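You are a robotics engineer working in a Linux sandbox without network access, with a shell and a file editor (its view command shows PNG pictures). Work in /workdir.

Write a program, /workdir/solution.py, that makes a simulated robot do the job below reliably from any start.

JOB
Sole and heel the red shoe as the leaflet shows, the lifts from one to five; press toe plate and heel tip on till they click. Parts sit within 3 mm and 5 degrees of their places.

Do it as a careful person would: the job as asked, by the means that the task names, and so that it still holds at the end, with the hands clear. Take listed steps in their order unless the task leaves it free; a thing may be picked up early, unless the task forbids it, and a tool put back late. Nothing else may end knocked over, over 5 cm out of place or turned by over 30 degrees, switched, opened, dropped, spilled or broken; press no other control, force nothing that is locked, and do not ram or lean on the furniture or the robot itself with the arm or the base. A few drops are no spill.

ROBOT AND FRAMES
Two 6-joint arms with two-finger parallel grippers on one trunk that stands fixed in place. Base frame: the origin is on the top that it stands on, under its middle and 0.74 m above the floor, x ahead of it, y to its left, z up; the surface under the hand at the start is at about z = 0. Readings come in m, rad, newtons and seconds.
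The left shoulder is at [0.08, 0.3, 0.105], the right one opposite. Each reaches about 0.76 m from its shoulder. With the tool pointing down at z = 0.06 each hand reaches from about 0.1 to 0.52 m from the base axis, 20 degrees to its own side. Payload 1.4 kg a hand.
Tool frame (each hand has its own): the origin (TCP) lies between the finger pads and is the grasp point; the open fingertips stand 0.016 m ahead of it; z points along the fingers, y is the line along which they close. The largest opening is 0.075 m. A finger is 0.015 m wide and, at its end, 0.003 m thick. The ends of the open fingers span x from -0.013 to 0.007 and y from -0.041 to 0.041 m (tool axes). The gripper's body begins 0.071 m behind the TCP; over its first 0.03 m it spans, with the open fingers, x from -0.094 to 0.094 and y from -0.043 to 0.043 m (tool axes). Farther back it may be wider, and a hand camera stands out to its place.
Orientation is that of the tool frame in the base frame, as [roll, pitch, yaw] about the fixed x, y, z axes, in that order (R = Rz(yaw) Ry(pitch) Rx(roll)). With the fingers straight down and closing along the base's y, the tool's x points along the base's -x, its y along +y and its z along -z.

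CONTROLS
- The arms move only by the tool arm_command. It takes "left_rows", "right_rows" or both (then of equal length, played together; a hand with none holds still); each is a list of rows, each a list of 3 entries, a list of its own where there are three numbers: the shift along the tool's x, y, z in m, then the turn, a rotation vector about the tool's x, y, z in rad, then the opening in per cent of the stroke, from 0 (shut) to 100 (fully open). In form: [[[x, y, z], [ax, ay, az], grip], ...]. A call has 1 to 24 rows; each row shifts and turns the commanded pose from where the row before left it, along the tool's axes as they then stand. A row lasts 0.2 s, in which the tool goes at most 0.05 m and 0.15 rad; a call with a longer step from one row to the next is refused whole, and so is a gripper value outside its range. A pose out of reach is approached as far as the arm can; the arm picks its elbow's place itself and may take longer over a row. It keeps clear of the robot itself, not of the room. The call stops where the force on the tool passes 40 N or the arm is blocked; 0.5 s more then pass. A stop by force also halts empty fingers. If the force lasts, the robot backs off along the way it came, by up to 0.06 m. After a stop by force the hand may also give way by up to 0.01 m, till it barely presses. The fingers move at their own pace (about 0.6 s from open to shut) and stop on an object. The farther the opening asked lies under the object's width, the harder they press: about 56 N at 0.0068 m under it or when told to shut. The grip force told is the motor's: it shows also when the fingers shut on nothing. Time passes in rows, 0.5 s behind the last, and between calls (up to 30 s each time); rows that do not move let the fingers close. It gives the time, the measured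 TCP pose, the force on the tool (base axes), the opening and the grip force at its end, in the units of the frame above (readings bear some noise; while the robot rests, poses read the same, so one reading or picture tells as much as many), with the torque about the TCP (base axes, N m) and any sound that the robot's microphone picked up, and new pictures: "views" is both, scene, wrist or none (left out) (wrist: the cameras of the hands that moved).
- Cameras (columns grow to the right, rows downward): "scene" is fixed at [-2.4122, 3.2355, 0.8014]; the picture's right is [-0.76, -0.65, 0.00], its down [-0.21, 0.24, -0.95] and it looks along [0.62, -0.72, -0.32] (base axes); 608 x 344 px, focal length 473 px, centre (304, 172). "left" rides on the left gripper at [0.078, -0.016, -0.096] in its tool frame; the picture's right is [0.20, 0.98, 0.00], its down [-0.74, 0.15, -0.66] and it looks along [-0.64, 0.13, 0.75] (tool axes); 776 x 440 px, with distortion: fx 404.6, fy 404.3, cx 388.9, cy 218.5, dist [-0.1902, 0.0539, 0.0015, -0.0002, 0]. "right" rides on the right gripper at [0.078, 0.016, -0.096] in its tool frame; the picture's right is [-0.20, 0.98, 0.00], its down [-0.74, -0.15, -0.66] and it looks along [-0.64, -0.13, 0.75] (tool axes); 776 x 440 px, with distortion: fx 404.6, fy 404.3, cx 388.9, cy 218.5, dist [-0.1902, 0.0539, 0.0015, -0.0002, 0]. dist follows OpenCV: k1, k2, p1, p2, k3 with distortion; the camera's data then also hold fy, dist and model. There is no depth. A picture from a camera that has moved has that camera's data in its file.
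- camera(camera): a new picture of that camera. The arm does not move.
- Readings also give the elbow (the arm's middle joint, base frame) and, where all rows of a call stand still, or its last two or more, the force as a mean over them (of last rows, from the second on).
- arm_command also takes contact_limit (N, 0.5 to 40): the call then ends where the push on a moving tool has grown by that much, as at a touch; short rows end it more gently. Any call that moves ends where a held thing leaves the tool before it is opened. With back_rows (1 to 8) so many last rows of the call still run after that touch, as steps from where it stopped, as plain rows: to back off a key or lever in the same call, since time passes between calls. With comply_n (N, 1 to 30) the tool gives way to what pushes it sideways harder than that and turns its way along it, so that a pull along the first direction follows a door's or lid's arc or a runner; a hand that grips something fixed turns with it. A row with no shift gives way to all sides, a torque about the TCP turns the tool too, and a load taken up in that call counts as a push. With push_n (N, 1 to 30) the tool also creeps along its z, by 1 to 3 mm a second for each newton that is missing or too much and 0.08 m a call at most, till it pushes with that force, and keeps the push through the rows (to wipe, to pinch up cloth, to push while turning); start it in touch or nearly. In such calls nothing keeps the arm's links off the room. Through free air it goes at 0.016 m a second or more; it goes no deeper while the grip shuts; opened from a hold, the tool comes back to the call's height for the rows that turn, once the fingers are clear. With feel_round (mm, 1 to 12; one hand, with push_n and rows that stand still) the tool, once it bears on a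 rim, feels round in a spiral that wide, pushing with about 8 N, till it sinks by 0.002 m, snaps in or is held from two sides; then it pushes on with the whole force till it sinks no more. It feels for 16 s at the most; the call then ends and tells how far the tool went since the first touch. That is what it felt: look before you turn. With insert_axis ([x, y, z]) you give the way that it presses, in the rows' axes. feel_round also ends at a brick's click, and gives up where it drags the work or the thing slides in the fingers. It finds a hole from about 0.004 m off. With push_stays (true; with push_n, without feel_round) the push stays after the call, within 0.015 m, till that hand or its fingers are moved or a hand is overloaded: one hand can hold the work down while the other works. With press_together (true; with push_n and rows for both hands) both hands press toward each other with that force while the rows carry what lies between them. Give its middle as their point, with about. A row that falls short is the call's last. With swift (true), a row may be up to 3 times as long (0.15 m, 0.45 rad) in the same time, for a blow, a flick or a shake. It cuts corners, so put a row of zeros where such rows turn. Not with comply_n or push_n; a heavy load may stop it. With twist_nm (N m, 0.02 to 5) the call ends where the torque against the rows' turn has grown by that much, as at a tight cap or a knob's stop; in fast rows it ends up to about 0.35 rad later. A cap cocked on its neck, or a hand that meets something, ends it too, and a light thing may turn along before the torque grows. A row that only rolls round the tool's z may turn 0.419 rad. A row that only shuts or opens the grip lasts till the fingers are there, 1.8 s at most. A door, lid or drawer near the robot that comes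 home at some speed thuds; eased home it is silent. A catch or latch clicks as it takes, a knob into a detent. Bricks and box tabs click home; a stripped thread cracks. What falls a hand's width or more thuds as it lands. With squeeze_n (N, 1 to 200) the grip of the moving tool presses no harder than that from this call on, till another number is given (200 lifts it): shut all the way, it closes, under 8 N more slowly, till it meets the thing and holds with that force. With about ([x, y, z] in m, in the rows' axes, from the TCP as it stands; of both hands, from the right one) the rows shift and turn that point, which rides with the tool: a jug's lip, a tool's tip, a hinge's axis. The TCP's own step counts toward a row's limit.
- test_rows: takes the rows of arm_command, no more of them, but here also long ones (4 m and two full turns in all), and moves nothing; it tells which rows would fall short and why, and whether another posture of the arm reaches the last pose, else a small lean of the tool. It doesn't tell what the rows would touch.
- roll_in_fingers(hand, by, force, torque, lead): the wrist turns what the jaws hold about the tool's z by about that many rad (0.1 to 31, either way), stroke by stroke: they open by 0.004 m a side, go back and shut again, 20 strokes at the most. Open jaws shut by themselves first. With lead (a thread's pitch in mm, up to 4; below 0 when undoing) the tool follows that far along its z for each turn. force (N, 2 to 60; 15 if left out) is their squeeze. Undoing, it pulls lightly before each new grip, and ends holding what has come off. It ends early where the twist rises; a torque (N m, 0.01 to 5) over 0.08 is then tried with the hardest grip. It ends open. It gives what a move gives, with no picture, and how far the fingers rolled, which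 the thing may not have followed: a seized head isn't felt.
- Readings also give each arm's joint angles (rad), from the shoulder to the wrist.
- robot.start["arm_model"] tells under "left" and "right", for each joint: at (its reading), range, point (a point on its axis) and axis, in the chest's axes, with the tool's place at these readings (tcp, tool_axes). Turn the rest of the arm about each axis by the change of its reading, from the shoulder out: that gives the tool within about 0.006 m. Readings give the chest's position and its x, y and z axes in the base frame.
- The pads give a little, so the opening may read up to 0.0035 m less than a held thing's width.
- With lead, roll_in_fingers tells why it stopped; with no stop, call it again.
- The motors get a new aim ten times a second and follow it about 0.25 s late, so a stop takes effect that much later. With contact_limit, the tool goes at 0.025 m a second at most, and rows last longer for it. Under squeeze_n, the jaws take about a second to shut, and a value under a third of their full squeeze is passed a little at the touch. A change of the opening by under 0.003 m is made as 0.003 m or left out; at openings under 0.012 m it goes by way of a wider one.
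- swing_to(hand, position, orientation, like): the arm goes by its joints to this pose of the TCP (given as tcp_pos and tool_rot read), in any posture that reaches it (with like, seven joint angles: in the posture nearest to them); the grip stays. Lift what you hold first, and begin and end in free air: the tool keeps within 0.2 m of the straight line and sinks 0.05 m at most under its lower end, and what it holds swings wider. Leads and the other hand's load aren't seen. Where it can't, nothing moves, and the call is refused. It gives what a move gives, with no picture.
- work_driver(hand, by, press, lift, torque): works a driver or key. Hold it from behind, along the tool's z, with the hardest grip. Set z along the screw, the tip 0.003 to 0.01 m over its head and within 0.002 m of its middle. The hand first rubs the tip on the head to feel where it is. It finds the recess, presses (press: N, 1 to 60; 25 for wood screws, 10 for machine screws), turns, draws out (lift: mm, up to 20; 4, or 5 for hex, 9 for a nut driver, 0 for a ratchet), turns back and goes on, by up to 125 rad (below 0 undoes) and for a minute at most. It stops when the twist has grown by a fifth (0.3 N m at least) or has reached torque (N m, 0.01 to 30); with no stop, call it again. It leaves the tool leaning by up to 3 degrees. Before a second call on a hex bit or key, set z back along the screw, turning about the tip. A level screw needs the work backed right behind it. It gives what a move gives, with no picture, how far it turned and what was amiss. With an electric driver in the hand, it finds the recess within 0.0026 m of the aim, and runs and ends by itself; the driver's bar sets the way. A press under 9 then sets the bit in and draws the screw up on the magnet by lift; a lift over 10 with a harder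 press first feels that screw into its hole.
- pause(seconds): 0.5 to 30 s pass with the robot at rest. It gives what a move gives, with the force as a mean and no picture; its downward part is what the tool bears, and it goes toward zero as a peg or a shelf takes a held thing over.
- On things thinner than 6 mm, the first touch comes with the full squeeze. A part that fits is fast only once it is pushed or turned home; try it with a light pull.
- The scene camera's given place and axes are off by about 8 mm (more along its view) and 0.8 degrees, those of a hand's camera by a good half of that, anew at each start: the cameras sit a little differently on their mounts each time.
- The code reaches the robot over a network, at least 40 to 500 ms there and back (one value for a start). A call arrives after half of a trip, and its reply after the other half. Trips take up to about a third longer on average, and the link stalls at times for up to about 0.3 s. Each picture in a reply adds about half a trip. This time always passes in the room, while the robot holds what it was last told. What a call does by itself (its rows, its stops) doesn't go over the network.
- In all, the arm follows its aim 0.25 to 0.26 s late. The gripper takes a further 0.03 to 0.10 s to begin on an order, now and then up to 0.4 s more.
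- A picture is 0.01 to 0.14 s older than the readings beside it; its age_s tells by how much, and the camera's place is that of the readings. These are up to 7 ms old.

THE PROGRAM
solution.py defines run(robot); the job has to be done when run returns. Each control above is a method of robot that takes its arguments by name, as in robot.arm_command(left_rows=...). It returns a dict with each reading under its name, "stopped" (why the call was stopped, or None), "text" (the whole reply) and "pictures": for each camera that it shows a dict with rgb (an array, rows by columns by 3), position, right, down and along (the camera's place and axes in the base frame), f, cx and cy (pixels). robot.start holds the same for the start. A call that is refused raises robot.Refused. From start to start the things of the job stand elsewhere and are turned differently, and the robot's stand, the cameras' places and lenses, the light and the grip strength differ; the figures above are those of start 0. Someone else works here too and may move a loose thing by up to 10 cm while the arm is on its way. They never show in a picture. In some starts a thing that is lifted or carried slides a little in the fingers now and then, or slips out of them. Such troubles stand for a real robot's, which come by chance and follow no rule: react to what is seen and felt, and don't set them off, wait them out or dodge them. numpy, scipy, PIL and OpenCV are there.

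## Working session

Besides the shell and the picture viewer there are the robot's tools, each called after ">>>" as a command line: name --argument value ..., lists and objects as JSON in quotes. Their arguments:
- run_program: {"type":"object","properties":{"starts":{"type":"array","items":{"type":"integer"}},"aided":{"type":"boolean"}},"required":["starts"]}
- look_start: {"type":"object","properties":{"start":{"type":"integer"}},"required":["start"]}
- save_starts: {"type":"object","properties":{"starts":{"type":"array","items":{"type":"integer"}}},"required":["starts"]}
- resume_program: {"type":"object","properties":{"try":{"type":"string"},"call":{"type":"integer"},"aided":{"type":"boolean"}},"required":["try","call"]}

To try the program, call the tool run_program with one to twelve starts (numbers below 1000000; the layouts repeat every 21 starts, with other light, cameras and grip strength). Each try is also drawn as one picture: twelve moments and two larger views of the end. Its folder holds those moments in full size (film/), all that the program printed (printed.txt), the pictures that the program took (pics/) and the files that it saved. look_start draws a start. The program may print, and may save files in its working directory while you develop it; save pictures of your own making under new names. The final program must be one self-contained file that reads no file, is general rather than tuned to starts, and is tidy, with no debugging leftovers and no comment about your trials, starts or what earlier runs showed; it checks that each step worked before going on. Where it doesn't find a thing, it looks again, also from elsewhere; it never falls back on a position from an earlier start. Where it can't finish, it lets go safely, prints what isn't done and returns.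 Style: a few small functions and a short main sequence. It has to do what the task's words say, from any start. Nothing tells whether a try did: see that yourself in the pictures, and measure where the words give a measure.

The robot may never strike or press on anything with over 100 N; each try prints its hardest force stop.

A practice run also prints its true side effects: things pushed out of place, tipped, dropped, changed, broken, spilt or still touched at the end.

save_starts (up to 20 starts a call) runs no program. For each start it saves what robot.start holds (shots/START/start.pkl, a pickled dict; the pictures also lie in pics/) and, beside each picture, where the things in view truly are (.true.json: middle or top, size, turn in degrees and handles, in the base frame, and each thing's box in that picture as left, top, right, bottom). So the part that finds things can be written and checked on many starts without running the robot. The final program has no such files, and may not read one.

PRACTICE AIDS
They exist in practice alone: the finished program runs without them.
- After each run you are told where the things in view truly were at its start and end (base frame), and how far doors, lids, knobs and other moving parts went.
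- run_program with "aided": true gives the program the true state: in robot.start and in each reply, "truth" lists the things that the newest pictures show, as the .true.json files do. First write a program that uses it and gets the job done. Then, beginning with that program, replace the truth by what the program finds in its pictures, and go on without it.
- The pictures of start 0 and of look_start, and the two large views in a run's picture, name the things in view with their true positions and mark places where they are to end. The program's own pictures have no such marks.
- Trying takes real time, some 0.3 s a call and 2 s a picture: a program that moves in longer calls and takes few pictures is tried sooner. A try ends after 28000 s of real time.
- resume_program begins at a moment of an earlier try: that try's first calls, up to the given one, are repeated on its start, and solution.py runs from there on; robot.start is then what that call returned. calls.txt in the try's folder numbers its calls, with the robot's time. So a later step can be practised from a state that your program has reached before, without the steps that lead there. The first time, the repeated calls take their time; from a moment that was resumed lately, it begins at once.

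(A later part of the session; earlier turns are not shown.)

```bash
cd /workdir; grep -A200 "fit_part toe" runs/022_start25/log.txt | cut -c1-175 | grep -v -E "look l( [a-z0-9]+:[0-9./]+)* +loc [^s]*$" | head -70
```

```text
[167 182s] fit_part toe plate
[167 182s] advance toe plate
[167 182s] confirm toe plate
[168 187s]    !! None ['head pan, tilt: [0.562, 1.086]']
[169 187s]    confirm -> True
[169 187s] choose_grip toe plate
[183 187s]   grip left tilt 5 [ 0. -0.  0.  0.  0. 90.] (np.float64(0.03577740740740741), False) at [234.1 289.   20.5  -0.    0.1 -98.6]
[183 187s] pick left toe plate  
[184 190s]    !! None ['head pan, tilt: [0.562, 1.086]']
[185 191s]    !! None ['head pan, tilt: [0.562, 1.086]']
[187 193s]    !! None ['head pan, tilt: [0.562, 1.086]']
[189 194s]    !! None ['head pan, tilt: [0.562, 1.086]']
[190 195s]    !! None ['head pan, tilt: [0.562, 1.086]']
[192 196s]    !! None ['head pan, tilt: [0.562, 1.086]']
[194 198s]    !! None ['head pan, tilt: [0.562, 1.086]']
[195 199s]    !! None ['head pan, tilt: [0.562, 1.086]']
[196 199s] set_down left
[196 199s] choose_berth left
[197 199s]   berth [200. 100.   0.   0.  -0. 160.]
[198 205s]    !! stopped in row 24 (left hand): the held thing left the tool; the commanded  ['head pan, tilt: [0.562, 1.086]', 'heard: thud']
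>>>> The toe plate slipped from the fingers.
[198 205s] recover
[199 206s]    !! None ['head pan, tilt: [0.562, 1.086]']
[200 207s]    !! None ['head pan, tilt: [0.562, 1.086]']
[200 207s] advance toe plate
[200 207s] seek toe plate
[201 211s]    !! None ['head pan, tilt: [0.562, 1.086]']
[203 214s]    !! None ['head pan, tilt: [0.562, 1.086]']
[205 220s]    !! None ['head pan, tilt: [0.562, 1.086]']
[206 220s] confirm toe plate
[207 222s]    !! None ['head pan, tilt: [0.562, 1.086]']
[208 222s]    confirm -> True
[208 222s] choose_grip toe plate
[209 222s]   grip left tilt 15 [ 0. -0.  0.  0.  0. 90.] (np.float64(0.03577740740740741), False) at [197.6 101.3  -0.1  -0.1  -0.    9.4]
[209 222s] pick left toe plate  
[210 224s]    !! None ['head pan, tilt: [0.562, 1.086]']
[211 226s]    !! None ['head pan, tilt: [0.562, 1.086]']
[213 228s]    !! None ['head pan, tilt: [0.562, 1.086]']
[215 229s]    !! None ['head pan, tilt: [0.562, 1.086]']
[216 230s]    !! None ['head pan, tilt: [0.562, 1.086]']
[218 231s]    !! None ['head pan, tilt: [0.562, 1.086]']
[220 233s]    !! None ['head pan, tilt: [0.562, 1.086]']
[221 234s]    !! None ['head pan, tilt: [0.562, 1.086]']
[222 234s]     check 0.72/0.9 True [0.1 0.4 0.8 1.7 4.7 1. ]
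[222 234s]   held 0.71/0.9 moved [0.1 0.4 0.8 1.7 4.7 1. ] w 0.0222
[222 234s] set_down left
[222 234s] choose_berth left
[227 234s]   berth [180.  120.    0.5   0.   -0.  -40. ]
[228 242s]    !! None ['head pan, tilt: [0.562, 1.086]']
[230 243s]    !! None ['head pan, tilt: [0.562, 1.086]']
[231 245s]    !! stopped in row 5 (left hand): the force on the tool changed by as much as w ['head pan, tilt: [0.562, 1.086]']
[231 245s] let_go left
[232 246s]    !! None ['head pan, tilt: [0.562, 1.086]']
[233 247s]    !! None ['head pan, tilt: [0.562, 1.086]']
[234 249s]    !! None ['head pan, tilt: [0.562, 1.086]']
[235 249s]    advance -> False
[235 249s] advance toe plate
[235 249s] confirm toe plate
[236 255s]    !! None ['head pan, tilt: [0.562, 1.086]']
[237 256s]    !! None ['head pan, tilt: [0.562, 1.086]']
[238 256s]    confirm -> True
[238 256s] choose_grip toe plate
[239 256s]   grip left tilt 21 [ 0. -0.  0.  0.  0. 90.] (np.float64(0.03577740740740741), True) at [180.8 118.6   0.8  -0.1   0.1 -41.2]
[239 256s] pick left toe plate  
[240 257s]    !! None ['head pan, tilt: [0.562, 1.086]']
[241 263s]    !! None ['head pan, tilt: [0.562, 1.086]']
[242 264s]    !! None ['head pan, tilt: [0.562, 1.086]']
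[244 266s]    !! None ['head pan, tilt: [0.562, 1.086]']
[246 267s]    !! None ['head pan, tilt: [0.562, 1.086]']
[247 268s]    !! None ['head pan, tilt: [0.562, 1.086]']
```

```bash
cd /workdir; grep -A75 "fit_part shank" runs/022_start30/log.txt | cut -c1-175
```

```text
[34 58s] fit_part shank
[34 58s] advance shank
[34 58s] seek shank
[35 61s]    !! None ['head pan, tilt: [0.288, 1.002]']
[36 63s]    !! None ['head pan, tilt: [0.288, 1.002]']
[37 63s]   look l shoe:0.91/0.3 loc [-0.2 -0.  -0.2] F [-0.2 -0.1  0.3] 
[37 63s] confirm shank
[38 68s]    !! None ['head pan, tilt: [0.288, 1.002]']
[39 68s]   look l shank:0.89/1.1 loc [0.  0.1 0. ] F [-2.3 -1.7 -1.5] 
[39 68s]    confirm -> True
[39 68s] choose_grip shank
[40 68s]   grip left tilt 15 [  0.   0.   0.   0.   0. 180.] (np.float64(0.028), False) at [335.5 478.2  29.6  -0.1  -0.4 -95.7]
[40 68s] pick left shank  
[41 70s]    !! None ['head pan, tilt: [0.288, 1.002]']
[42 72s]    !! None ['head pan, tilt: [0.288, 1.002]']
[43 72s]   look l shank:0.92/0.9 sole:0.62/0.4 loc [-0.   0.1 -0.1] F [3.7 2.2 1.7] 
[44 74s]    !! None ['head pan, tilt: [0.288, 1.002]']
[45 74s]   look l shank:0.92/1.1 sole:0.92/0.5 loc [-0.2 -0.1 -0.2] F [-2.8 -1.2 -0.1] 
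[46 75s]    !! None ['head pan, tilt: [0.288, 1.002]']
[47 76s]    !! None ['head pan, tilt: [0.288, 1.002]']
[48 76s]   look l shank:0.87/1.1 sole:0.94/0.5 loc [-0.  -0.3 -0. ] F [-0.3 -0.1  1.4] 
[49 78s]    !! None ['head pan, tilt: [0.288, 1.002]']
[50 78s]   look l shank:0.86/1.1 sole:0.93/0.5 loc [ 0.1 -0.5 -0.2] F [-0.1  0.3  2.2] 
[51 79s]    !! None ['head pan, tilt: [0.288, 1.002]']
[52 79s]   look l shank:0.87/1.1 sole:0.92/0.5 loc [ 0.1 -0.4 -0. ] F [-0.3  0.1  0.9] 
[53 80s]    !! None ['head pan, tilt: [0.288, 1.002]']
[54 81s]    !! None ['head pan, tilt: [0.288, 1.002]']
[55 81s]   look l sole:0.90/0.5 loc [0.2 0.  0.1] F [-0.9 -0.5 -2.3] 
[55 81s] set_down left
[55 81s] choose_berth left
[56 81s]   berth [200.   99.9   2.1  -9.5  16.5  59.5]
[57 87s]    !! None ['head pan, tilt: [0.288, 1.002]']
[58 88s]    !! None ['head pan, tilt: [0.288, 1.002]']
[59 88s]   held 0.73/0.8 moved [ 0.3  0.2  0.3 -0.3 -0.2  0.1] w 0.0144
[59 88s]   look l  loc [0. 0. 0.] F [ 2.4 -1.2  0.9] 
[60 90s]    !! None ['head pan, tilt: [0.288, 1.002]']
[61 92s]    !! None ['head pan, tilt: [0.288, 1.002]']
[61 92s] let_go left
[62 93s]    !! None ['head pan, tilt: [0.288, 1.002]']
[63 94s]    !! None ['head pan, tilt: [0.288, 1.002]']
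[64 96s]    !! None ['head pan, tilt: [0.288, 1.002]']
[65 96s]   look l shank:0.54/0.9 loc [ 0.  0. -0.] F [-1.2  0.2 -0.5] 
[65 96s]    advance -> False
[65 96s] advance shank
[65 96s] confirm shank
[66 101s]    !! None ['head pan, tilt: [0.288, 1.002]']
[67 107s]    !! None ['head pan, tilt: [0.288, 1.002]']
[68 108s]    !! None ['head pan, tilt: [0.288, 1.002]']
[69 108s]   look r lift5:0.92/0.5 shank:0.57/1.1 loc [-0. -0.  0.] F [0.8 5.9 0.3] 
[70 114s]    !! None ['head pan, tilt: [0.288, 1.002]']
[71 114s]   look r shoe:0.53/1.4 lift2:0.87/1.1 lift3:0.90/1.3 lift5:0.89/1.3 loc [-0. -0.  0.] F [ 1.2 -0.2  2. ] 
[72 120s]    !! None ['head pan, tilt: [0.288, 1.002]']
[73 120s]   look r  loc [0. 0. 0.] F [-1.8 -2.8 -0.4] 
[73 120s]    confirm -> False
[73 120s] seek shank
[74 125s]    !! None ['head pan, tilt: [0.288, 1.002]']
[75 125s]   look r lift2:0.97/1.1 lift3:0.89/1.3 lift5:0.93/1.3 loc [0.2 0.1 0.2] F [-0.9 -3.6 -2.6] 
[75 125s] confirm shank
[76 128s]    !! None ['head pan, tilt: [0.288, 1.002]']
[77 128s]   look r lift2:0.96/0.6 lift5:0.91/0.8 shank:0.63/1.1 loc [ 0.  -0.   0.2] F [1.4 1.5 1.2] 
[77 128s]    confirm -> True
[77 128s] choose_grip shank
[78 128s]   grip right tilt 15 [  0.   0.   0.   0.   0. 180.] (np.float64(0.028), False) at [192.1 -26.4   5.4 -28.9  11.3  76.5]
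[78 128s] pick right shank  
[79 130s]    !! None ['head pan, tilt: [0.288, 1.002]']
[80 131s]    !! None ['head pan, tilt: [0.288, 1.002]']
[81 131s]   look r lift3:0.94/1.0 lift5:0.92/1.2 shank:0.64/1.1 loc [-0.3 -0.1  0.1] F [-1.5 -5.  -0.5] 
[82 133s]    !! None ['head pan, tilt: [0.288, 1.002]']
[83 133s]   look r lift3:0.90/0.2 lift5:0.89/0.6 shank:0.67/1.1 loc [-0.3  0.1 -0.2] F [ 0.1 -0.5  1.6] 
[84 135s]    !! None ['head pan, tilt: [0.288, 1.002]']
[85 136s]    !! None ['head pan, tilt: [0.288, 1.002]']
[86 136s]   look r lift2:0.96/0.2 lift5:0.84/0.3 shank:0.61/1.1 loc [-0.2  0.1 -0.2] F [-0.5  0.7  1. ] 
[87 137s]    !! None ['head pan, tilt: [0.288, 1.002]']
[88 137s]   look r lift2:0.94/0.2 shank:0.58/1.1 loc [ 0.   0.  -0.3] F [-0.7  5.7  8. ] 
[89 138s]    !! None ['head pan, tilt: [0.288, 1.002]']
[90 138s]   look r lift2:0.93/0.2 shank:0.60/1.1 loc [ 0.2 -0.3 -0.4] F [-0.7  5.4 12.6] 
```

```bash
cd /workdir; ls; wc -l src/*; cat build.sh; cat src/z_dev.py
```

```text
base.py
build.sh
bun.py
c.py
collect.py
cr.py
crop.py
ed.py
ex1.py
ex2.py
ex3.py
ex4.py
ex5.py
ex6.py
ex7.py
feas.py
fing.py
fitkin.py
fr.py
fr2.py
fr3.py
gauge.py
geo.py
kfit.py
kin.py
lib.py
log.txt
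mba.py
mba0.py
mkchk.py
mkset.py
models.py
mont.py
new.py
old_src
old_src2
old_src3
ortho.py
pics
plot.py
replay.py
res.sh
runs
sfm.py
shots
show.py
solution.py
src
st.py
start0
t1.py
t2.py
t3.py
t4.py
t5.py
t6.py
t7.py
t8.py
t9.py
t_berth.py
t_chk.py
t_fing.py
t_grip.py
t_plan.py
t_reach.py
t_read.py
t_shoe.py
t_spot.py
t_spot2.py
t_surv.py
t_world.py
tmp
   90 src/a_geom.py
  245 src/b_shape.py
  227 src/c_vision.py
  166 src/d_arm.py
  230 src/e_world.py
   57 src/f_route.py
  405 src/g_job.py
  121 src/z_dev.py
 1541 total
#!/bin/bash
# ./build.sh [dev]
cd /workdir
python - "$@" <<'PY'
import glob,sys
fs=sorted(glob.glob('src/[a-y]_*.py'))+(['src/z_dev.py'] if 'dev' in sys.argv else [])
s='\n\n\n'.join(open(f).read().strip('\n') for f in fs)+'\n'
for a in sys.argv[1:]:
    if a.endswith('.py'): s+=open(a).read()
open('solution.py','w').write(s);compile(s,'solution.py','exec');print(len(s.split('\n')),'lines')
PY
# ================================================================ development only
import pickle as _pickle, time as _time, traceback as _tb
np.set_printoptions(precision=2, suppress=True, linewidth=220)
def _sh():
    x = _D.world.shoe.pose[0, 3]
    return level([min((.3414, .2914, .3164, .3664, .3914), key=lambda v: abs(v - x)), .2072, .1187], -90 * DEG)
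_D = SimpleNamespace(n=0, log=[], truth={}, t0=_time.process_time(), save=True, rt=0, loud=False)
def _md(v): return np.r_[v[:3] / MM, v[3:] / DEG].round(1)
def _tpart(x):
    n = x['name']
    if n == 'heel lift': return LIFTS[int(np.argmin(np.abs(np.array([.05, .048, .046, .043, .041]) - x['size'][1])))]
    return {'cork filler': CORK, 'leather sole': SOLE, 'rubber heel tip': HEEL_TIP, 'shank': SHANK, 'toe plate': TOE_PLATE}.get(n)
def _say(*a):
    s = f"[{_D.n} {_D.rt:.0f}s] " + ' '.join(map(str, a))
    with open('log.txt', 'a') as h: h.write(s + '\n')
    if _D.loud: print(s)
def print(*a, _p=print):
    _p(*a)
    if not _D.loud:
        with open('log.txt', 'a') as h: h.write('>>>> ' + ' '.join(map(str, a)) + '\n')
class _Robot:
    def __init__(s, r): s.r = r; s.start = r.start; s.Refused = r.Refused; _D.log.append(('start', {}, r.start))
    def __getattr__(s, name):
        def call(**kw):
            rep = getattr(s.r, name)(**kw); _D.n += 1; _D.rt = rep.get('time', _D.rt)
            keep = {k: v for k, v in rep.items() if k != 'pictures'}
            keep['pictures'] = {c: {k: v for k, v in p.items() if k != 'rgb'} for c, p in rep.get('pictures', {}).items()}
            _D.log.append((name, kw, keep))
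            if rep.get('truth'): _D.truth = {_tpart(x): x for x in rep['truth'] if _tpart(x)}
            odd = [l for l in rep['text'].split('\n') if not l.startswith(('stopped in', 'time', 'left_', 'right_', 'chest', 'left joints', 'right joints', 'truth', 'stops so far')) and 'joints allow' not in l]
            if name not in ('camera', 'test_rows') and (odd or rep['stopped']): _say('   !!', str(rep['stopped'])[:75], odd)
            return rep
        return call
def _overlay(view, items, name):
    if not _D.save: return
    im = view.rgb.astype(np.uint8)[:, :, ::-1].copy()
    for shape, T, B in items:
        keep = view.blockers; view.blockers = [b for b in keep if b[0] is not shape]
        p, n = view.edges(shape, T, B); view.blockers = keep
        if not len(p): continue
        uv = project(apply(T, p)); d, f = view.measure(uv, n, 2)
        for u, dd, ff in zip(uv, d, f):
            cv2.circle(im, tuple(np.rint(u * 16).astype(int)), 10, (0, 255, 0) if ff * np.exp(-(dd / 1.2) ** 2) > .3 else (255, 0, 255), -1, cv2.LINE_AA, 4)
    cv2.imwrite(f'o{_D.n:03d}.jpg', im, [cv2.IMWRITE_JPEG_QUALITY, 88])
def _name(world, m): return 'shoe' if m is world.shoe else next((p.name.replace(' ', '')[:5] for p, k in world.places.items() if k is m), '?')
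_look, _held, _note = World.look, World.fit_held, World.note
def _look2(world, arm):
    _D.world = world; view, fits = _look(world, arm); eye = inv(arm.camera())
    items = [(m.shape, f.pose, []) for m, f in fits.items()] + ([(arm.held.shape, inv(arm.mount) @ arm.grasp, [])] if arm.held else [])
    _overlay(view, items, '')
    s = ' '.join(f"{_name(world, m)}:{f.support:.2f}/{f.share:.1f}" for m, f in fits.items())
    extra = ''
    if arm.held:
        p = arm.held; e = log(inv(world.shoe.pose @ p.seat) @ arm.tool() @ arm.grasp)
        if norm(e[:3]) < .07:
            extra = f" seat {_md(e)}"
            if p in _D.truth: extra += f" T{_terr(p)}"
    _say('  look', arm.hand[0], s, 'loc', _md(log(arm.local))[:3], 'F', arm.force, extra)
    return view, fits
def _terr(p):
    _SH = _sh(); x = _D.truth[p]; P = apply(_SH @ p.seat, p.shape.points); m = (P.min(0) + P.max(0)) / 2; d = _SH[:3, :3].T @ (np.array(x['centre']) - m)
    return f"{(d / MM).round(1)} yaw {x['yaw'] + 90:.0f} tilt {x.get('tilt')}"
def _held2(world, view, arm):
    g = arm.grasp; p = arm.held
    try: _held(world, view, arm)
    except Missed:
        _overlay(view, [(p.shape, inv(arm.mount) @ g, [])], ''); _say('  held LOST width', arm.width); raise
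    view.blockers.pop(); f = view.refine(p.shape, inv(arm.mount) @ arm.grasp, spread(.01, .01), reaches=(2,)); view.blockers.append((p.shape, f.pose))
    d = _md(log(inv(g) @ arm.grasp))
    if np.abs(d).max() > .25 or f.support < .6: _say(f'  held {f.support:.2f}/{f.share:.1f} moved', d, 'w', arm.width)
World.look, World.fit_held = _look2, _held2
class _P(_pickle.Pickler):
    def persistent_id(s, o):
        if isinstance(o, _Robot): return ('robot', 0)
        if isinstance(o, Part): return ('part', PARTS.index(o))
        if isinstance(o, type) and globals().get(o.__name__) is o: return ('cls', o.__name__)
def _snap(world, f):
    with open(f, 'wb') as h: _P(h, 4).dump(world)
def _load(robot, data):
    import io
    class U(_pickle.Unpickler):
        def persistent_load(s, k): return robot if k[0] == 'robot' else PARTS[k[1]] if k[0] == 'part' else globals()[k[1]]
    return U(io.BytesIO(data)).load()
def _trace(name, show=None):
    f = globals()[name]
    def g(world, *a, **k):
        if name in ('insert', 'pick', 'fit_part') and _D.save: _snap(world, f'state_{_D.n}_{name}.pkl')
        _say(name, *[getattr(x, 'name', getattr(x, 'hand', '')) for x in a])
        r = f(world, *a, **k)
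        if show: show(world, a, r)
        return r
    globals()[name] = g
def _ins(world, a, r):
    p = a[0]
    _say('  inspected', p.name, r, _md(log(inv(world.seat(p)) @ world.places[p].pose)), _terr(p) if p in _D.truth else '')
for _n in 'calibrate fit_part seek pick set_down insert let_go recover'.split(): _trace(_n)
for _n in 'confirm thread lower push_edge advance'.split(): _trace(_n, lambda w, a, r, n=_n: _say('  ', n, '->', r))
_trace('inspect', _ins)
_trace('choose_berth', lambda w, a, r: _say('  berth', _md(log(r @ a[0].grasp))))
_trace('choose_grip', lambda w, a, r: _say('  grip', r[0].hand, 'tilt', round(180 - tilt(r[1].pose) / DEG), _md(log(r[1].hold)), r[2:], 'at', _md(log(w.places[a[0]].pose))))
_check = View.check
def _check2(view, shape, T, tight, wide):
    fit, moved = _check(view, shape, T, tight, wide)
    _D.fit = fit
    if moved or not view.blockers[0][0] or fit.support < .6 or _D.insp: _say(f'    check {fit.support:.2f}/{fit.share:.1f}', moved, _md(log(inv(T) @ fit.pose)))
    if _D.insp: _overlay(view, [(shape, fit.pose, [])], '')
    return fit, moved
View.check = _check2
_D.insp = False
_inspect = inspect
def inspect(world, part):
    _D.insp = True
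    try: return _inspect(world, part)
    finally: _D.insp = False
_run = run
def run(robot):
    try: _run(_Robot(robot))
    except Exception: _tb.print_exc(); print(_tb.format_exc())
    finally:
        print('cpu', round(_time.process_time() - _D.t0))
        if _D.save: _pickle.dump(_D.log, open('log.pkl', 'wb'))
```

```bash
cd /workdir; cat src/a_geom.py src/b_shape.py
```

```text
"""Sole and heel the red shoe.

The hand cameras fit edge models of the shoe, the parts and the fingers. All sightings together calibrate the
arms as the work goes on. The left hand sets every part; the right hand brings it those that it cannot reach.
"""
from collections import namedtuple
from contextlib import suppress
from functools import lru_cache
from itertools import combinations, product
from types import SimpleNamespace

import cv2
import numpy as np
from scipy.linalg import block_diag
from scipy.spatial import ConvexHull
from scipy.spatial.transform import Rotation

MM, DEG = 1e-3, np.pi / 180
inv, norm = np.linalg.inv, np.linalg.norm


class Failed(Exception):
    """A step that could not be done."""


class Missed(Failed):
    """A step went wrong in a way that another try can make good."""


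# ---------------------------------------------------------------- poses

def pose(shift=(0, 0, 0), turn=(0, 0, 0)):
    """A 4 x 4 pose from a shift and a rotation vector."""
    T = np.eye(4)
    T[:3, :3] = cv2.Rodrigues(np.array(turn, float))[0]
    T[:3, 3] = shift
    return T


def exp(v):
    return pose(v[:3], v[3:])


def log(T):
    R = T[:3, :3]
    sine = np.array([R[2, 1] - R[1, 2], R[0, 2] - R[2, 0], R[1, 0] - R[0, 1]]) / 2
    angle = np.arctan2(norm(sine), (R.trace() - 1) / 2)
    return np.r_[T[:3, 3], angle * unit(sine) if angle < 3 else Rotation.from_matrix(R).as_rotvec()]


def adjoint(T):
    """Carries a small motion from the frame T into the frame that T is given in."""
    (x, y, z), A = T[:3, 3], np.zeros((6, 6))
    A[:3, :3] = A[3:, 3:] = T[:3, :3]
    A[:3, 3:] = np.array([[0, -z, y], [z, 0, -x], [-y, x, 0]]) @ T[:3, :3]
    return A


def apply(T, points):
    return points @ T[:3, :3].T + T[:3, 3]


def unit(v):
    return v / np.maximum(norm(v, axis=-1, keepdims=True), 1e-12)


def level(place, yaw):
    return pose(place, (0, 0, yaw))


def up(height):
    return pose((0, 0, height))


def heading(T):
    return np.arctan2(T[1, 0], T[0, 0])


def tilt(T):
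    return np.arccos(np.clip(T[2, 2], -1, 1))


def pointing(yaw, lean):
    """The tool pointing down, its camera facing along yaw and its fingers leaning forward by lean."""
    return level((0, 0, 0), yaw) @ pose(turn=(0, np.pi - lean, 0))


def spread(shift, turn):
    """Six sizes of a motion, from mm and degrees."""
    return np.r_[np.broadcast_to(shift, 3) * MM, np.broadcast_to(turn, 3) * DEG]
# ---------------------------------------------------------------- shapes

class Shape:
    """Edge points and convex solids of a thing. It is drawn in mm and kept in m."""

    def __init__(self):
        self.points, self.tangents, self.walls = np.zeros((3, 0, 3))
        self.radii, self.slants, self.owners, self.solids = np.zeros(0), np.zeros(0), np.zeros(0, int), []

    def line(self, corners, wall=0, slant=0.2, radius=0., gap=2., owner=0):
        """Edges through the corners. With a wall (1: right, -1: left) they show only while it faces the eye by slant."""
        corners = np.array(corners, float) * MM
        for a, b in zip(corners, corners[1:]):
            n = max(1, round(norm(b - a) / MM / gap))
            self.points = np.r_[self.points, a + (np.arange(n)[:, None] + 0.5) / n * (b - a)]
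            self.tangents = np.r_[self.tangents, [unit(b - a)] * n]
            self.walls = np.r_[self.walls, [wall * unit(np.cross(b - a, [0, 0, 1]))] * n]
            self.radii = np.r_[self.radii, [radius * MM] * n]
            self.slants = np.r_[self.slants, [slant * abs(wall)] * n]
            self.owners = np.r_[self.owners, [owner] * n]
        return self

    def ring(self, x, y, z, radius, owner=0):
        angles = np.linspace(0, 2 * np.pi, 13)
        return self.line([(x + radius * np.cos(a), y + radius * np.sin(a), z) for a in angles], gap=9, owner=owner)

    def solid(self, corners):
        corners = np.array(corners, float) * MM
        self.solids.append((0, np.unique(ConvexHull(corners).equations.round(5), axis=0), corners))
        return self

    def add(self, other, T):
        """Take in another shape that stands at T."""
        first = 1 + self.owners.max(initial=-1)
        self.points = np.r_[self.points, apply(T, other.points)]
        self.tangents = np.r_[self.tangents, other.tangents @ T[:3, :3].T]
        self.walls = np.r_[self.walls, other.walls @ T[:3, :3].T]
        self.radii, self.slants = np.r_[self.radii, other.radii], np.r_[self.slants, other.slants]
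        self.owners = np.r_[self.owners, other.owners + first]
        self.solids += [(owner + first, planes @ inv(T), apply(T, corners)) for owner, planes, corners in other.solids]
        return self

    def distances(self, points):
        """About how far each of the points is from the solids."""
        return np.min([(points @ planes[:, :3].T + planes[:, 3]).max(1) for _, planes, _ in self.solids], axis=0)


# The shoe's frame: the origin is the foot of the rear heel pin, x points to the toe, z up.
BENDS, SHOE_HEIGHT, BLOCK_HEIGHT, BOARD_HEIGHT = (42.1, 114), 118.7 * MM, 20 * MM, 8 * MM
HEEL_PINS, TOE_PINS = [(0, 0), (24, 0)], [(189.2, 4.6), (189.2, -16.5)]
WELT = [(-22.2, -0.6), (-21.8, -5.3), (-20.9, -10), (-15.7, -15), (-7.1, -18.8), (1.9, -21.3), (11.5, -23.4),
        (23.7, -24.4), (38.4, -25), (62.4, -24.7), (74.8, -27.3), (102.1, -34.5), (121, -38.9), (136, -41.1),
        (148, -40.3), (161.9, -38.7), (174.2, -36.4), (187.9, -31.4), (197.3, -26.5), (202.9, -21.5), (205.7, -15.9),
        (206.5, -6.4), (205.6, 3.1), (202.5, 9.2), (195.9, 15.7), (184.6, 22.1), (173, 27.5), (160.6, 31.1),
        (148.5, 33.9), (135.7, 36.3), (120.5, 35.9), (104, 34.1), (89.5, 32.1), (62.5, 27.7), (38.2, 26.5),
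        (23.7, 25.2), (11.5, 23.4), (1.9, 20.8), (-6.4, 17.9), (-14, 14.3), (-19, 10.4), (-21.3, 6.5)]
POCKET = [(128.8, -26.8), (131.8, -29.7), (145.8, -29.2), (160, -27.6), (170.8, -25.6), (179.4, -22.7), (181.4, -20.7),
          (181.4, 10.6), (180, 13.1), (171, 17.4), (160.4, 20.7), (146.4, 24), (134.8, 26.2), (131.1, 25.6),
          (128.9, 23.4)]
TOE = [(181.1, -32.2), (189.6, -28.7), (196.7, -24.8), (201.5, -20.5), (204.2, -15.5), (205, -6.2), (204.1, 2.8),
       (201.4, 8.2), (194.3, 14.9), (181.2, 22.3)]
HEEL = [(0.005, 0.06), (0.019, 0.274), (0.06, 0.421), (0.137, 0.568), (0.252, 0.708), (0.396, 0.838), (0.538, 0.937),
        (0.747, 0.984), (1, 1)]


def rise(x):
    """The height of the welt along the shoe."""
    return np.interp(x, BENDS, (0, 33.9))


def draped(outline, height):
    """A closed outline laid over the welt at a height, with corners at its bends."""
    outline, corners = np.array(outline, float), []
    for a, b in zip(outline, np.roll(outline, -1, 0)):
        cuts = sorted((x - a[0]) / (b[0] - a[0]) for x in BENDS if (a[0] - x) * (b[0] - x) < 0)
        corners += [a + t * (b - a) for t in [0, *cuts]]
    corners = np.array(corners + corners[:1])
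    return np.c_[corners, rise(corners[:, 0]) + height]


def sections(corners):
    """The corners of the heel, the waist and the forepart."""
    limits = (-np.inf, *BENDS, np.inf)
    parts = [corners[(corners[:, 0] > a - 1e-6) & (corners[:, 0] < b + 1e-6)] for a, b in zip(limits, limits[1:])]
    return [part for part in parts if len(part) > 2]


def strip(x0, x1, half, r):
    """The outline of a strip with rounded corners."""
    centres = [(x1 - r, half - r), (x0 + r, half - r), (x0 + r, r - half), (x1 - r, r - half)]
    return [(x + r * np.cos(a), y + r * np.sin(a)) for k, (x, y) in enumerate(centres)
            for a in (np.arange(4) * 30 + k * 90) * DEG]


def inset(outline, by):
    outline = np.array(outline)
    inward = unit(np.roll(outline, -1, 0) - outline) @ [[0, 1], [-1, 0]]
    both = inward + np.roll(inward, 1, 0)
    return outline + by * both / (both * inward).sum(1, keepdims=True)


def heel_outline(back, half):
    side = np.array(HEEL) * (38 - back, half) + (back, 0)
    return np.r_[side * (1, -1), side[::-1]]


def boxes(*spans):
    """A shape of boxes, each given by its spans along x, y and z."""
    shape = Shape()
    for span in spans:
        shape.solid(list(product(*span)))
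    return shape


def shoe_shape():
    shape, welt = boxes(((-6, 120), (-43, 40), (-119, -108))), draped(WELT, 0)
    shape.line(welt).line(welt - (0, 0, 3.85), wall=1)
    for hollow in strip(15, 123.9, 8.8, 4.6), POCKET:
        shape.line(draped(hollow, 0)).line(draped(hollow, -3.8), wall=-1)
    for (pins, foot, top, radius), side in product([(HEEL_PINS, 4, 36, 1.95), (TOE_PINS, 37, 41, 1.45)], (1, -1)):
        for x, y in pins:
            shape.line([(x, y, foot), (x, y, top)], radius=radius * side, owner=1)
    for x, y in product((3.9, 110.1), (-32.5, 29.5)):
        shape.ring(x, y, -106.8, 4.95, owner=2)
    for top in sections(welt - (0, 0, 1)):
        shape.solid(np.r_[top, np.c_[top[:, :2], np.interp(top[:, 0], (80, 150, 208), (-62, -15, 12))]])
    return shape.solid([(30 + 20 * np.cos(a), 20 * np.sin(a), z) for a, z in product(range(6), (-60, -103))])


PINS = boxes(((-2, 2), (-2, 2), (0, 39)), ((22, 26), (-2, 2), (0, 39)))
POLE = boxes(((-55, 55), (-55, 55), (0, 80)), ((-25, 25), (-25, 25), (0, 600)))
SOLE_BOARD = boxes(((-130, 130), (-115, 115), (0, 8)), ((-100, -60), (43, 77), (0, 20)), ((34, 84), (39, 80), (0, 54)),
                   ((-103, -90), (-67, -33), (0, 20)), ((-7, -1), (-67, -33), (0, 54)), ((38, 64), (-63, -37), (0, 20)),
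                   ((104, 118), (-64, -36), (0, 20)))
HEEL_BOARD = boxes(((-88, 88), (-125, 125), (0, 8)),
                   *[((x - 17, x + 17), (y - 13, y + 13), (0, 20)) for x, y in product((-46, 46), (-85, 0, 85))])


def finger_shape(width):
    """The outlines of the fingers and the solids of the gripper, in the tool's frame."""
    shape, half = Shape(), width / MM / 2
    for side in 1, -1:
        def place(corners):
            return [(x, side * (y + half), z) for x, y, z in corners]
        shape.line(place([(7.2, 20.6, -42.4), (7.1, 7.62, -11), (7, 2.82, 16.05), (7, 0, 16.05), (-3.8, 0, 16),
                          (-16.9, 0.07, 1.8), (-50.8, 2.45, -35.2)]), gap=1.5)
        shape.solid(place([(x, y, 16) for x, y in product((7, -3.8), (0, 2.8))]
                          + [(7, 1, -11), (7, 7.6, -11), (-28.6, 1, -11), (-28.6, 5, -11)]))
        shape.solid(place([(7, 1, -11), (7, 7.6, -11), (-28.6, 1, -11), (-28.6, 5, -11), (7, 24, -50), (7, 26, -62),
                           (7, 3, -62), (-75, 3, -62), (-75, 8, -62)]))
        shape.solid(place(product((-5, 9), (-half - 25, 27), (-80, -64))))
    return shape.solid(list(product((-94, 7), (-45, 45), (-100, -71))))


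@lru_cache
def hand_points(width):
    """Points all over the hand with its motor and camera, in the tool's frame, and the room that each one needs."""
    body = boxes(((-94, 12), (-45, 45), (-100, -62)), ((-45, 28), (-28, 28), (-190, -100)), ((60, 100), (-38, 38), (-130, -84)))
    solids = finger_shape(width).solids[:-1] + body.solids
    points = np.concatenate([np.linspace(a, b, 13) for _, _, corners in solids for a, b in combinations(corners, 2)])
    cells = (points / np.where(points[:, 2:] > 0, 0.002, 0.009)).round()
    points = points[np.unique(np.c_[cells, points[:, 2] > 0], axis=0, return_index=True)[1]]
    return points, np.interp(points[:, 2], (-0.05, 0.005), (0.006, 0.0015))


Grip = namedtuple("Grip", "pose hold width")
BITE = 1.4 * MM


class Part:
    """A part of the kit. Its frame lies on its underside, at the first of its holds.

    floor: the height of the underside over the welt once it is seated.
    holds: places in the shoe's frame where it can be pinched, and whether across the shoe. It is set by the first.
    entry, rim: how far over its seat it meets its pins, and then a rim or further pins.
    colour: the logarithms of red over green, blue over green, and green.
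    home: its board and its place on that.
    """

    def __init__(self, name, outline, thick, floor, holes, holds, entry, rim, colour, home, clicks=False):
        self.name, self.colour, self.clicks, self.across = name, np.array(colour), clicks, holds[0][2]
        self.thick, self.floor, self.entry, self.rim = thick * MM, floor * MM, entry * MM, rim * MM

        def underside(x, y):
            return np.array([x, y, rise(x) + floor]) * MM

        self.seat = pose(underside(*holds[0][:2]))
        shape, top = Shape(), draped(outline, floor + thick)
        self.black = colour[2] < 3.3
        shape.line(top, wall=-1 if self.black else 0, slant=-0.2).line(top - (0, 0, thick), wall=1)
        for x, y in holes:
            shape.ring(x, y, rise(x) + floor + thick, 2.15 if clicks else 2.5)
        for corners in sections(top):
            shape.solid(np.r_[corners, corners - (0, 0, thick)])
        self.shape = Shape().add(shape, inv(self.seat))
        self.face = apply(inv(self.seat), draped(inset(outline, 3), floor + thick) * MM)
        self.pins = np.array([underside(x, y) - self.seat[:3, 3] for x, y in holes]).reshape(-1, 3)
        self.foot = -self.shape.points[:, 2].min()
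        toe = top[:, 0].max()
        self.lying = pose(turn=(0, np.arctan2(rise(toe), toe - BENDS[0]) * (top[:, 0].min() < BENDS[0] < toe), 0))
        self.lying = up(-apply(self.lying, self.shape.points)[:, 2].min()) @ self.lying
        self.board, self.home = home[0], pose((home[1] * MM, home[2] * MM, BLOCK_HEIGHT + self.foot))
        self.holds = [self.pinch(inv(self.seat) @ level(underside(x, y), np.pi if across else np.pi / 2))
                      for x, y, across in holds]

    def pinch(self, frame):
        """Centre a frame between fingers that close along its y; give it with the width there."""
        points = apply(inv(frame), self.shape.points)
        sides = points[np.abs(points[:, 0]) < 5 * MM, 1]
        return frame @ pose((0, (sides.min() + sides.max()) / 2, 0)), np.ptp(sides)

    def grip(self, lean, cant=0, hold=0, turn=0):
        """The tool's pose in the part's frame. The fingertips end a bite above the underside, or lower if canted."""
        frame, width = self.holds[hold]
        T = frame @ level((0, 0, 0), turn) @ pose(turn=(cant, 0, 0)) @ pointing(0, lean) @ pose((-2 * MM, 0, -16 * MM))
        x, _, z = apply(self.seat @ T, np.array([(7, 0, 16), (-3.8, 0, 16)]) * MM).T
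        over = z - rise(x / MM) * MM - self.floor
        return Grip(up(BITE - over.min() - abs(np.tan(cant)) * width / 2) @ T, frame, width)

    def setting_grips(self):
        """The grips in which it can be set, the best first."""
        return [self.grip((-lean if self.across else lean) * DEG) for lean in (15, 18, 21, 24, 28, 32, 12)]


def heel_part(name, back, half, thick, floor, holes, colour, home):
    return Part(name, heel_outline(back, half), thick, floor, holes, [((38 + back) / 2, 0, False), (30, 0, True)],
                39.3 - floor, 2, colour, (HEEL_BOARD, *home), clicks=not holes)


SHANK = Part("shank", strip(16.1, 122.8, 8, 3.8), 3.45, -3.8, HEEL_PINS[1:], [(58, 0, True), (90, 0, True), (33, 0, True)],
             43.1, 3.8, (-0.03, 0.04, 4.95), (SOLE_BOARD, -65.3, -49.6))
CORK = Part("cork filler", inset(POCKET, 1.2), 3.65, -3.8, [], [(155, -3, False), (142, -2, True)],
            3.8, 3.8, (0.39, -0.56, 4.6), (SOLE_BOARD, 52.5, -49.3))
SOLE = Part("sole", inset(WELT, -0.5), 4.87, 0.15, HEEL_PINS + TOE_PINS, [(58, 1.2, True), (33, 0.6, True)],
            39.2, 8, (0.27, -0.4, 5.05), (SOLE_BOARD, -35, 63.4))
TOE_PLATE = Part("toe plate", TOE, 4.05, 5.15, TOE_PINS, [(193, -6, False)],
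                 4, 0, (0.26, -1.4, 4.55), (SOLE_BOARD, 112.8, -49.6), clicks=True)
LIFTS = [heel_part("lift 1", -23, 25, 5.9, 5.15, HEEL_PINS, (0.63, -0.56, 3.9), (42.3, 0)),
         heel_part("lift 2", -21.7, 23.8, 5.9, 11.15, HEEL_PINS, (0.1, -0.19, 5.26), (-49.3, -85.5)),
         heel_part("lift 3", -20.5, 22.6, 5.9, 17.2, HEEL_PINS, (1.24, -0.17, 3.75), (-49.6, 85)),
         heel_part("lift 4", -19.4, 21.65, 5.9, 23.2, HEEL_PINS, (0.32, -0.49, 4.88), (43.3, -85.3)),
         heel_part("lift 5", -18.1, 20.4, 5.9, 29.25, HEEL_PINS, (0.02, -0.02, 4.7), (-48.6, 0))]
HEEL_TIP = heel_part("heel tip", -17.1, 19.2, 6.35, 35.4, [], (0.06, 0.1, 2.95), (44, 85.2))
HEEL_PARTS = [*LIFTS, HEEL_TIP]
PARTS = [SHANK, CORK, SOLE, TOE_PLATE, *HEEL_PARTS]
```

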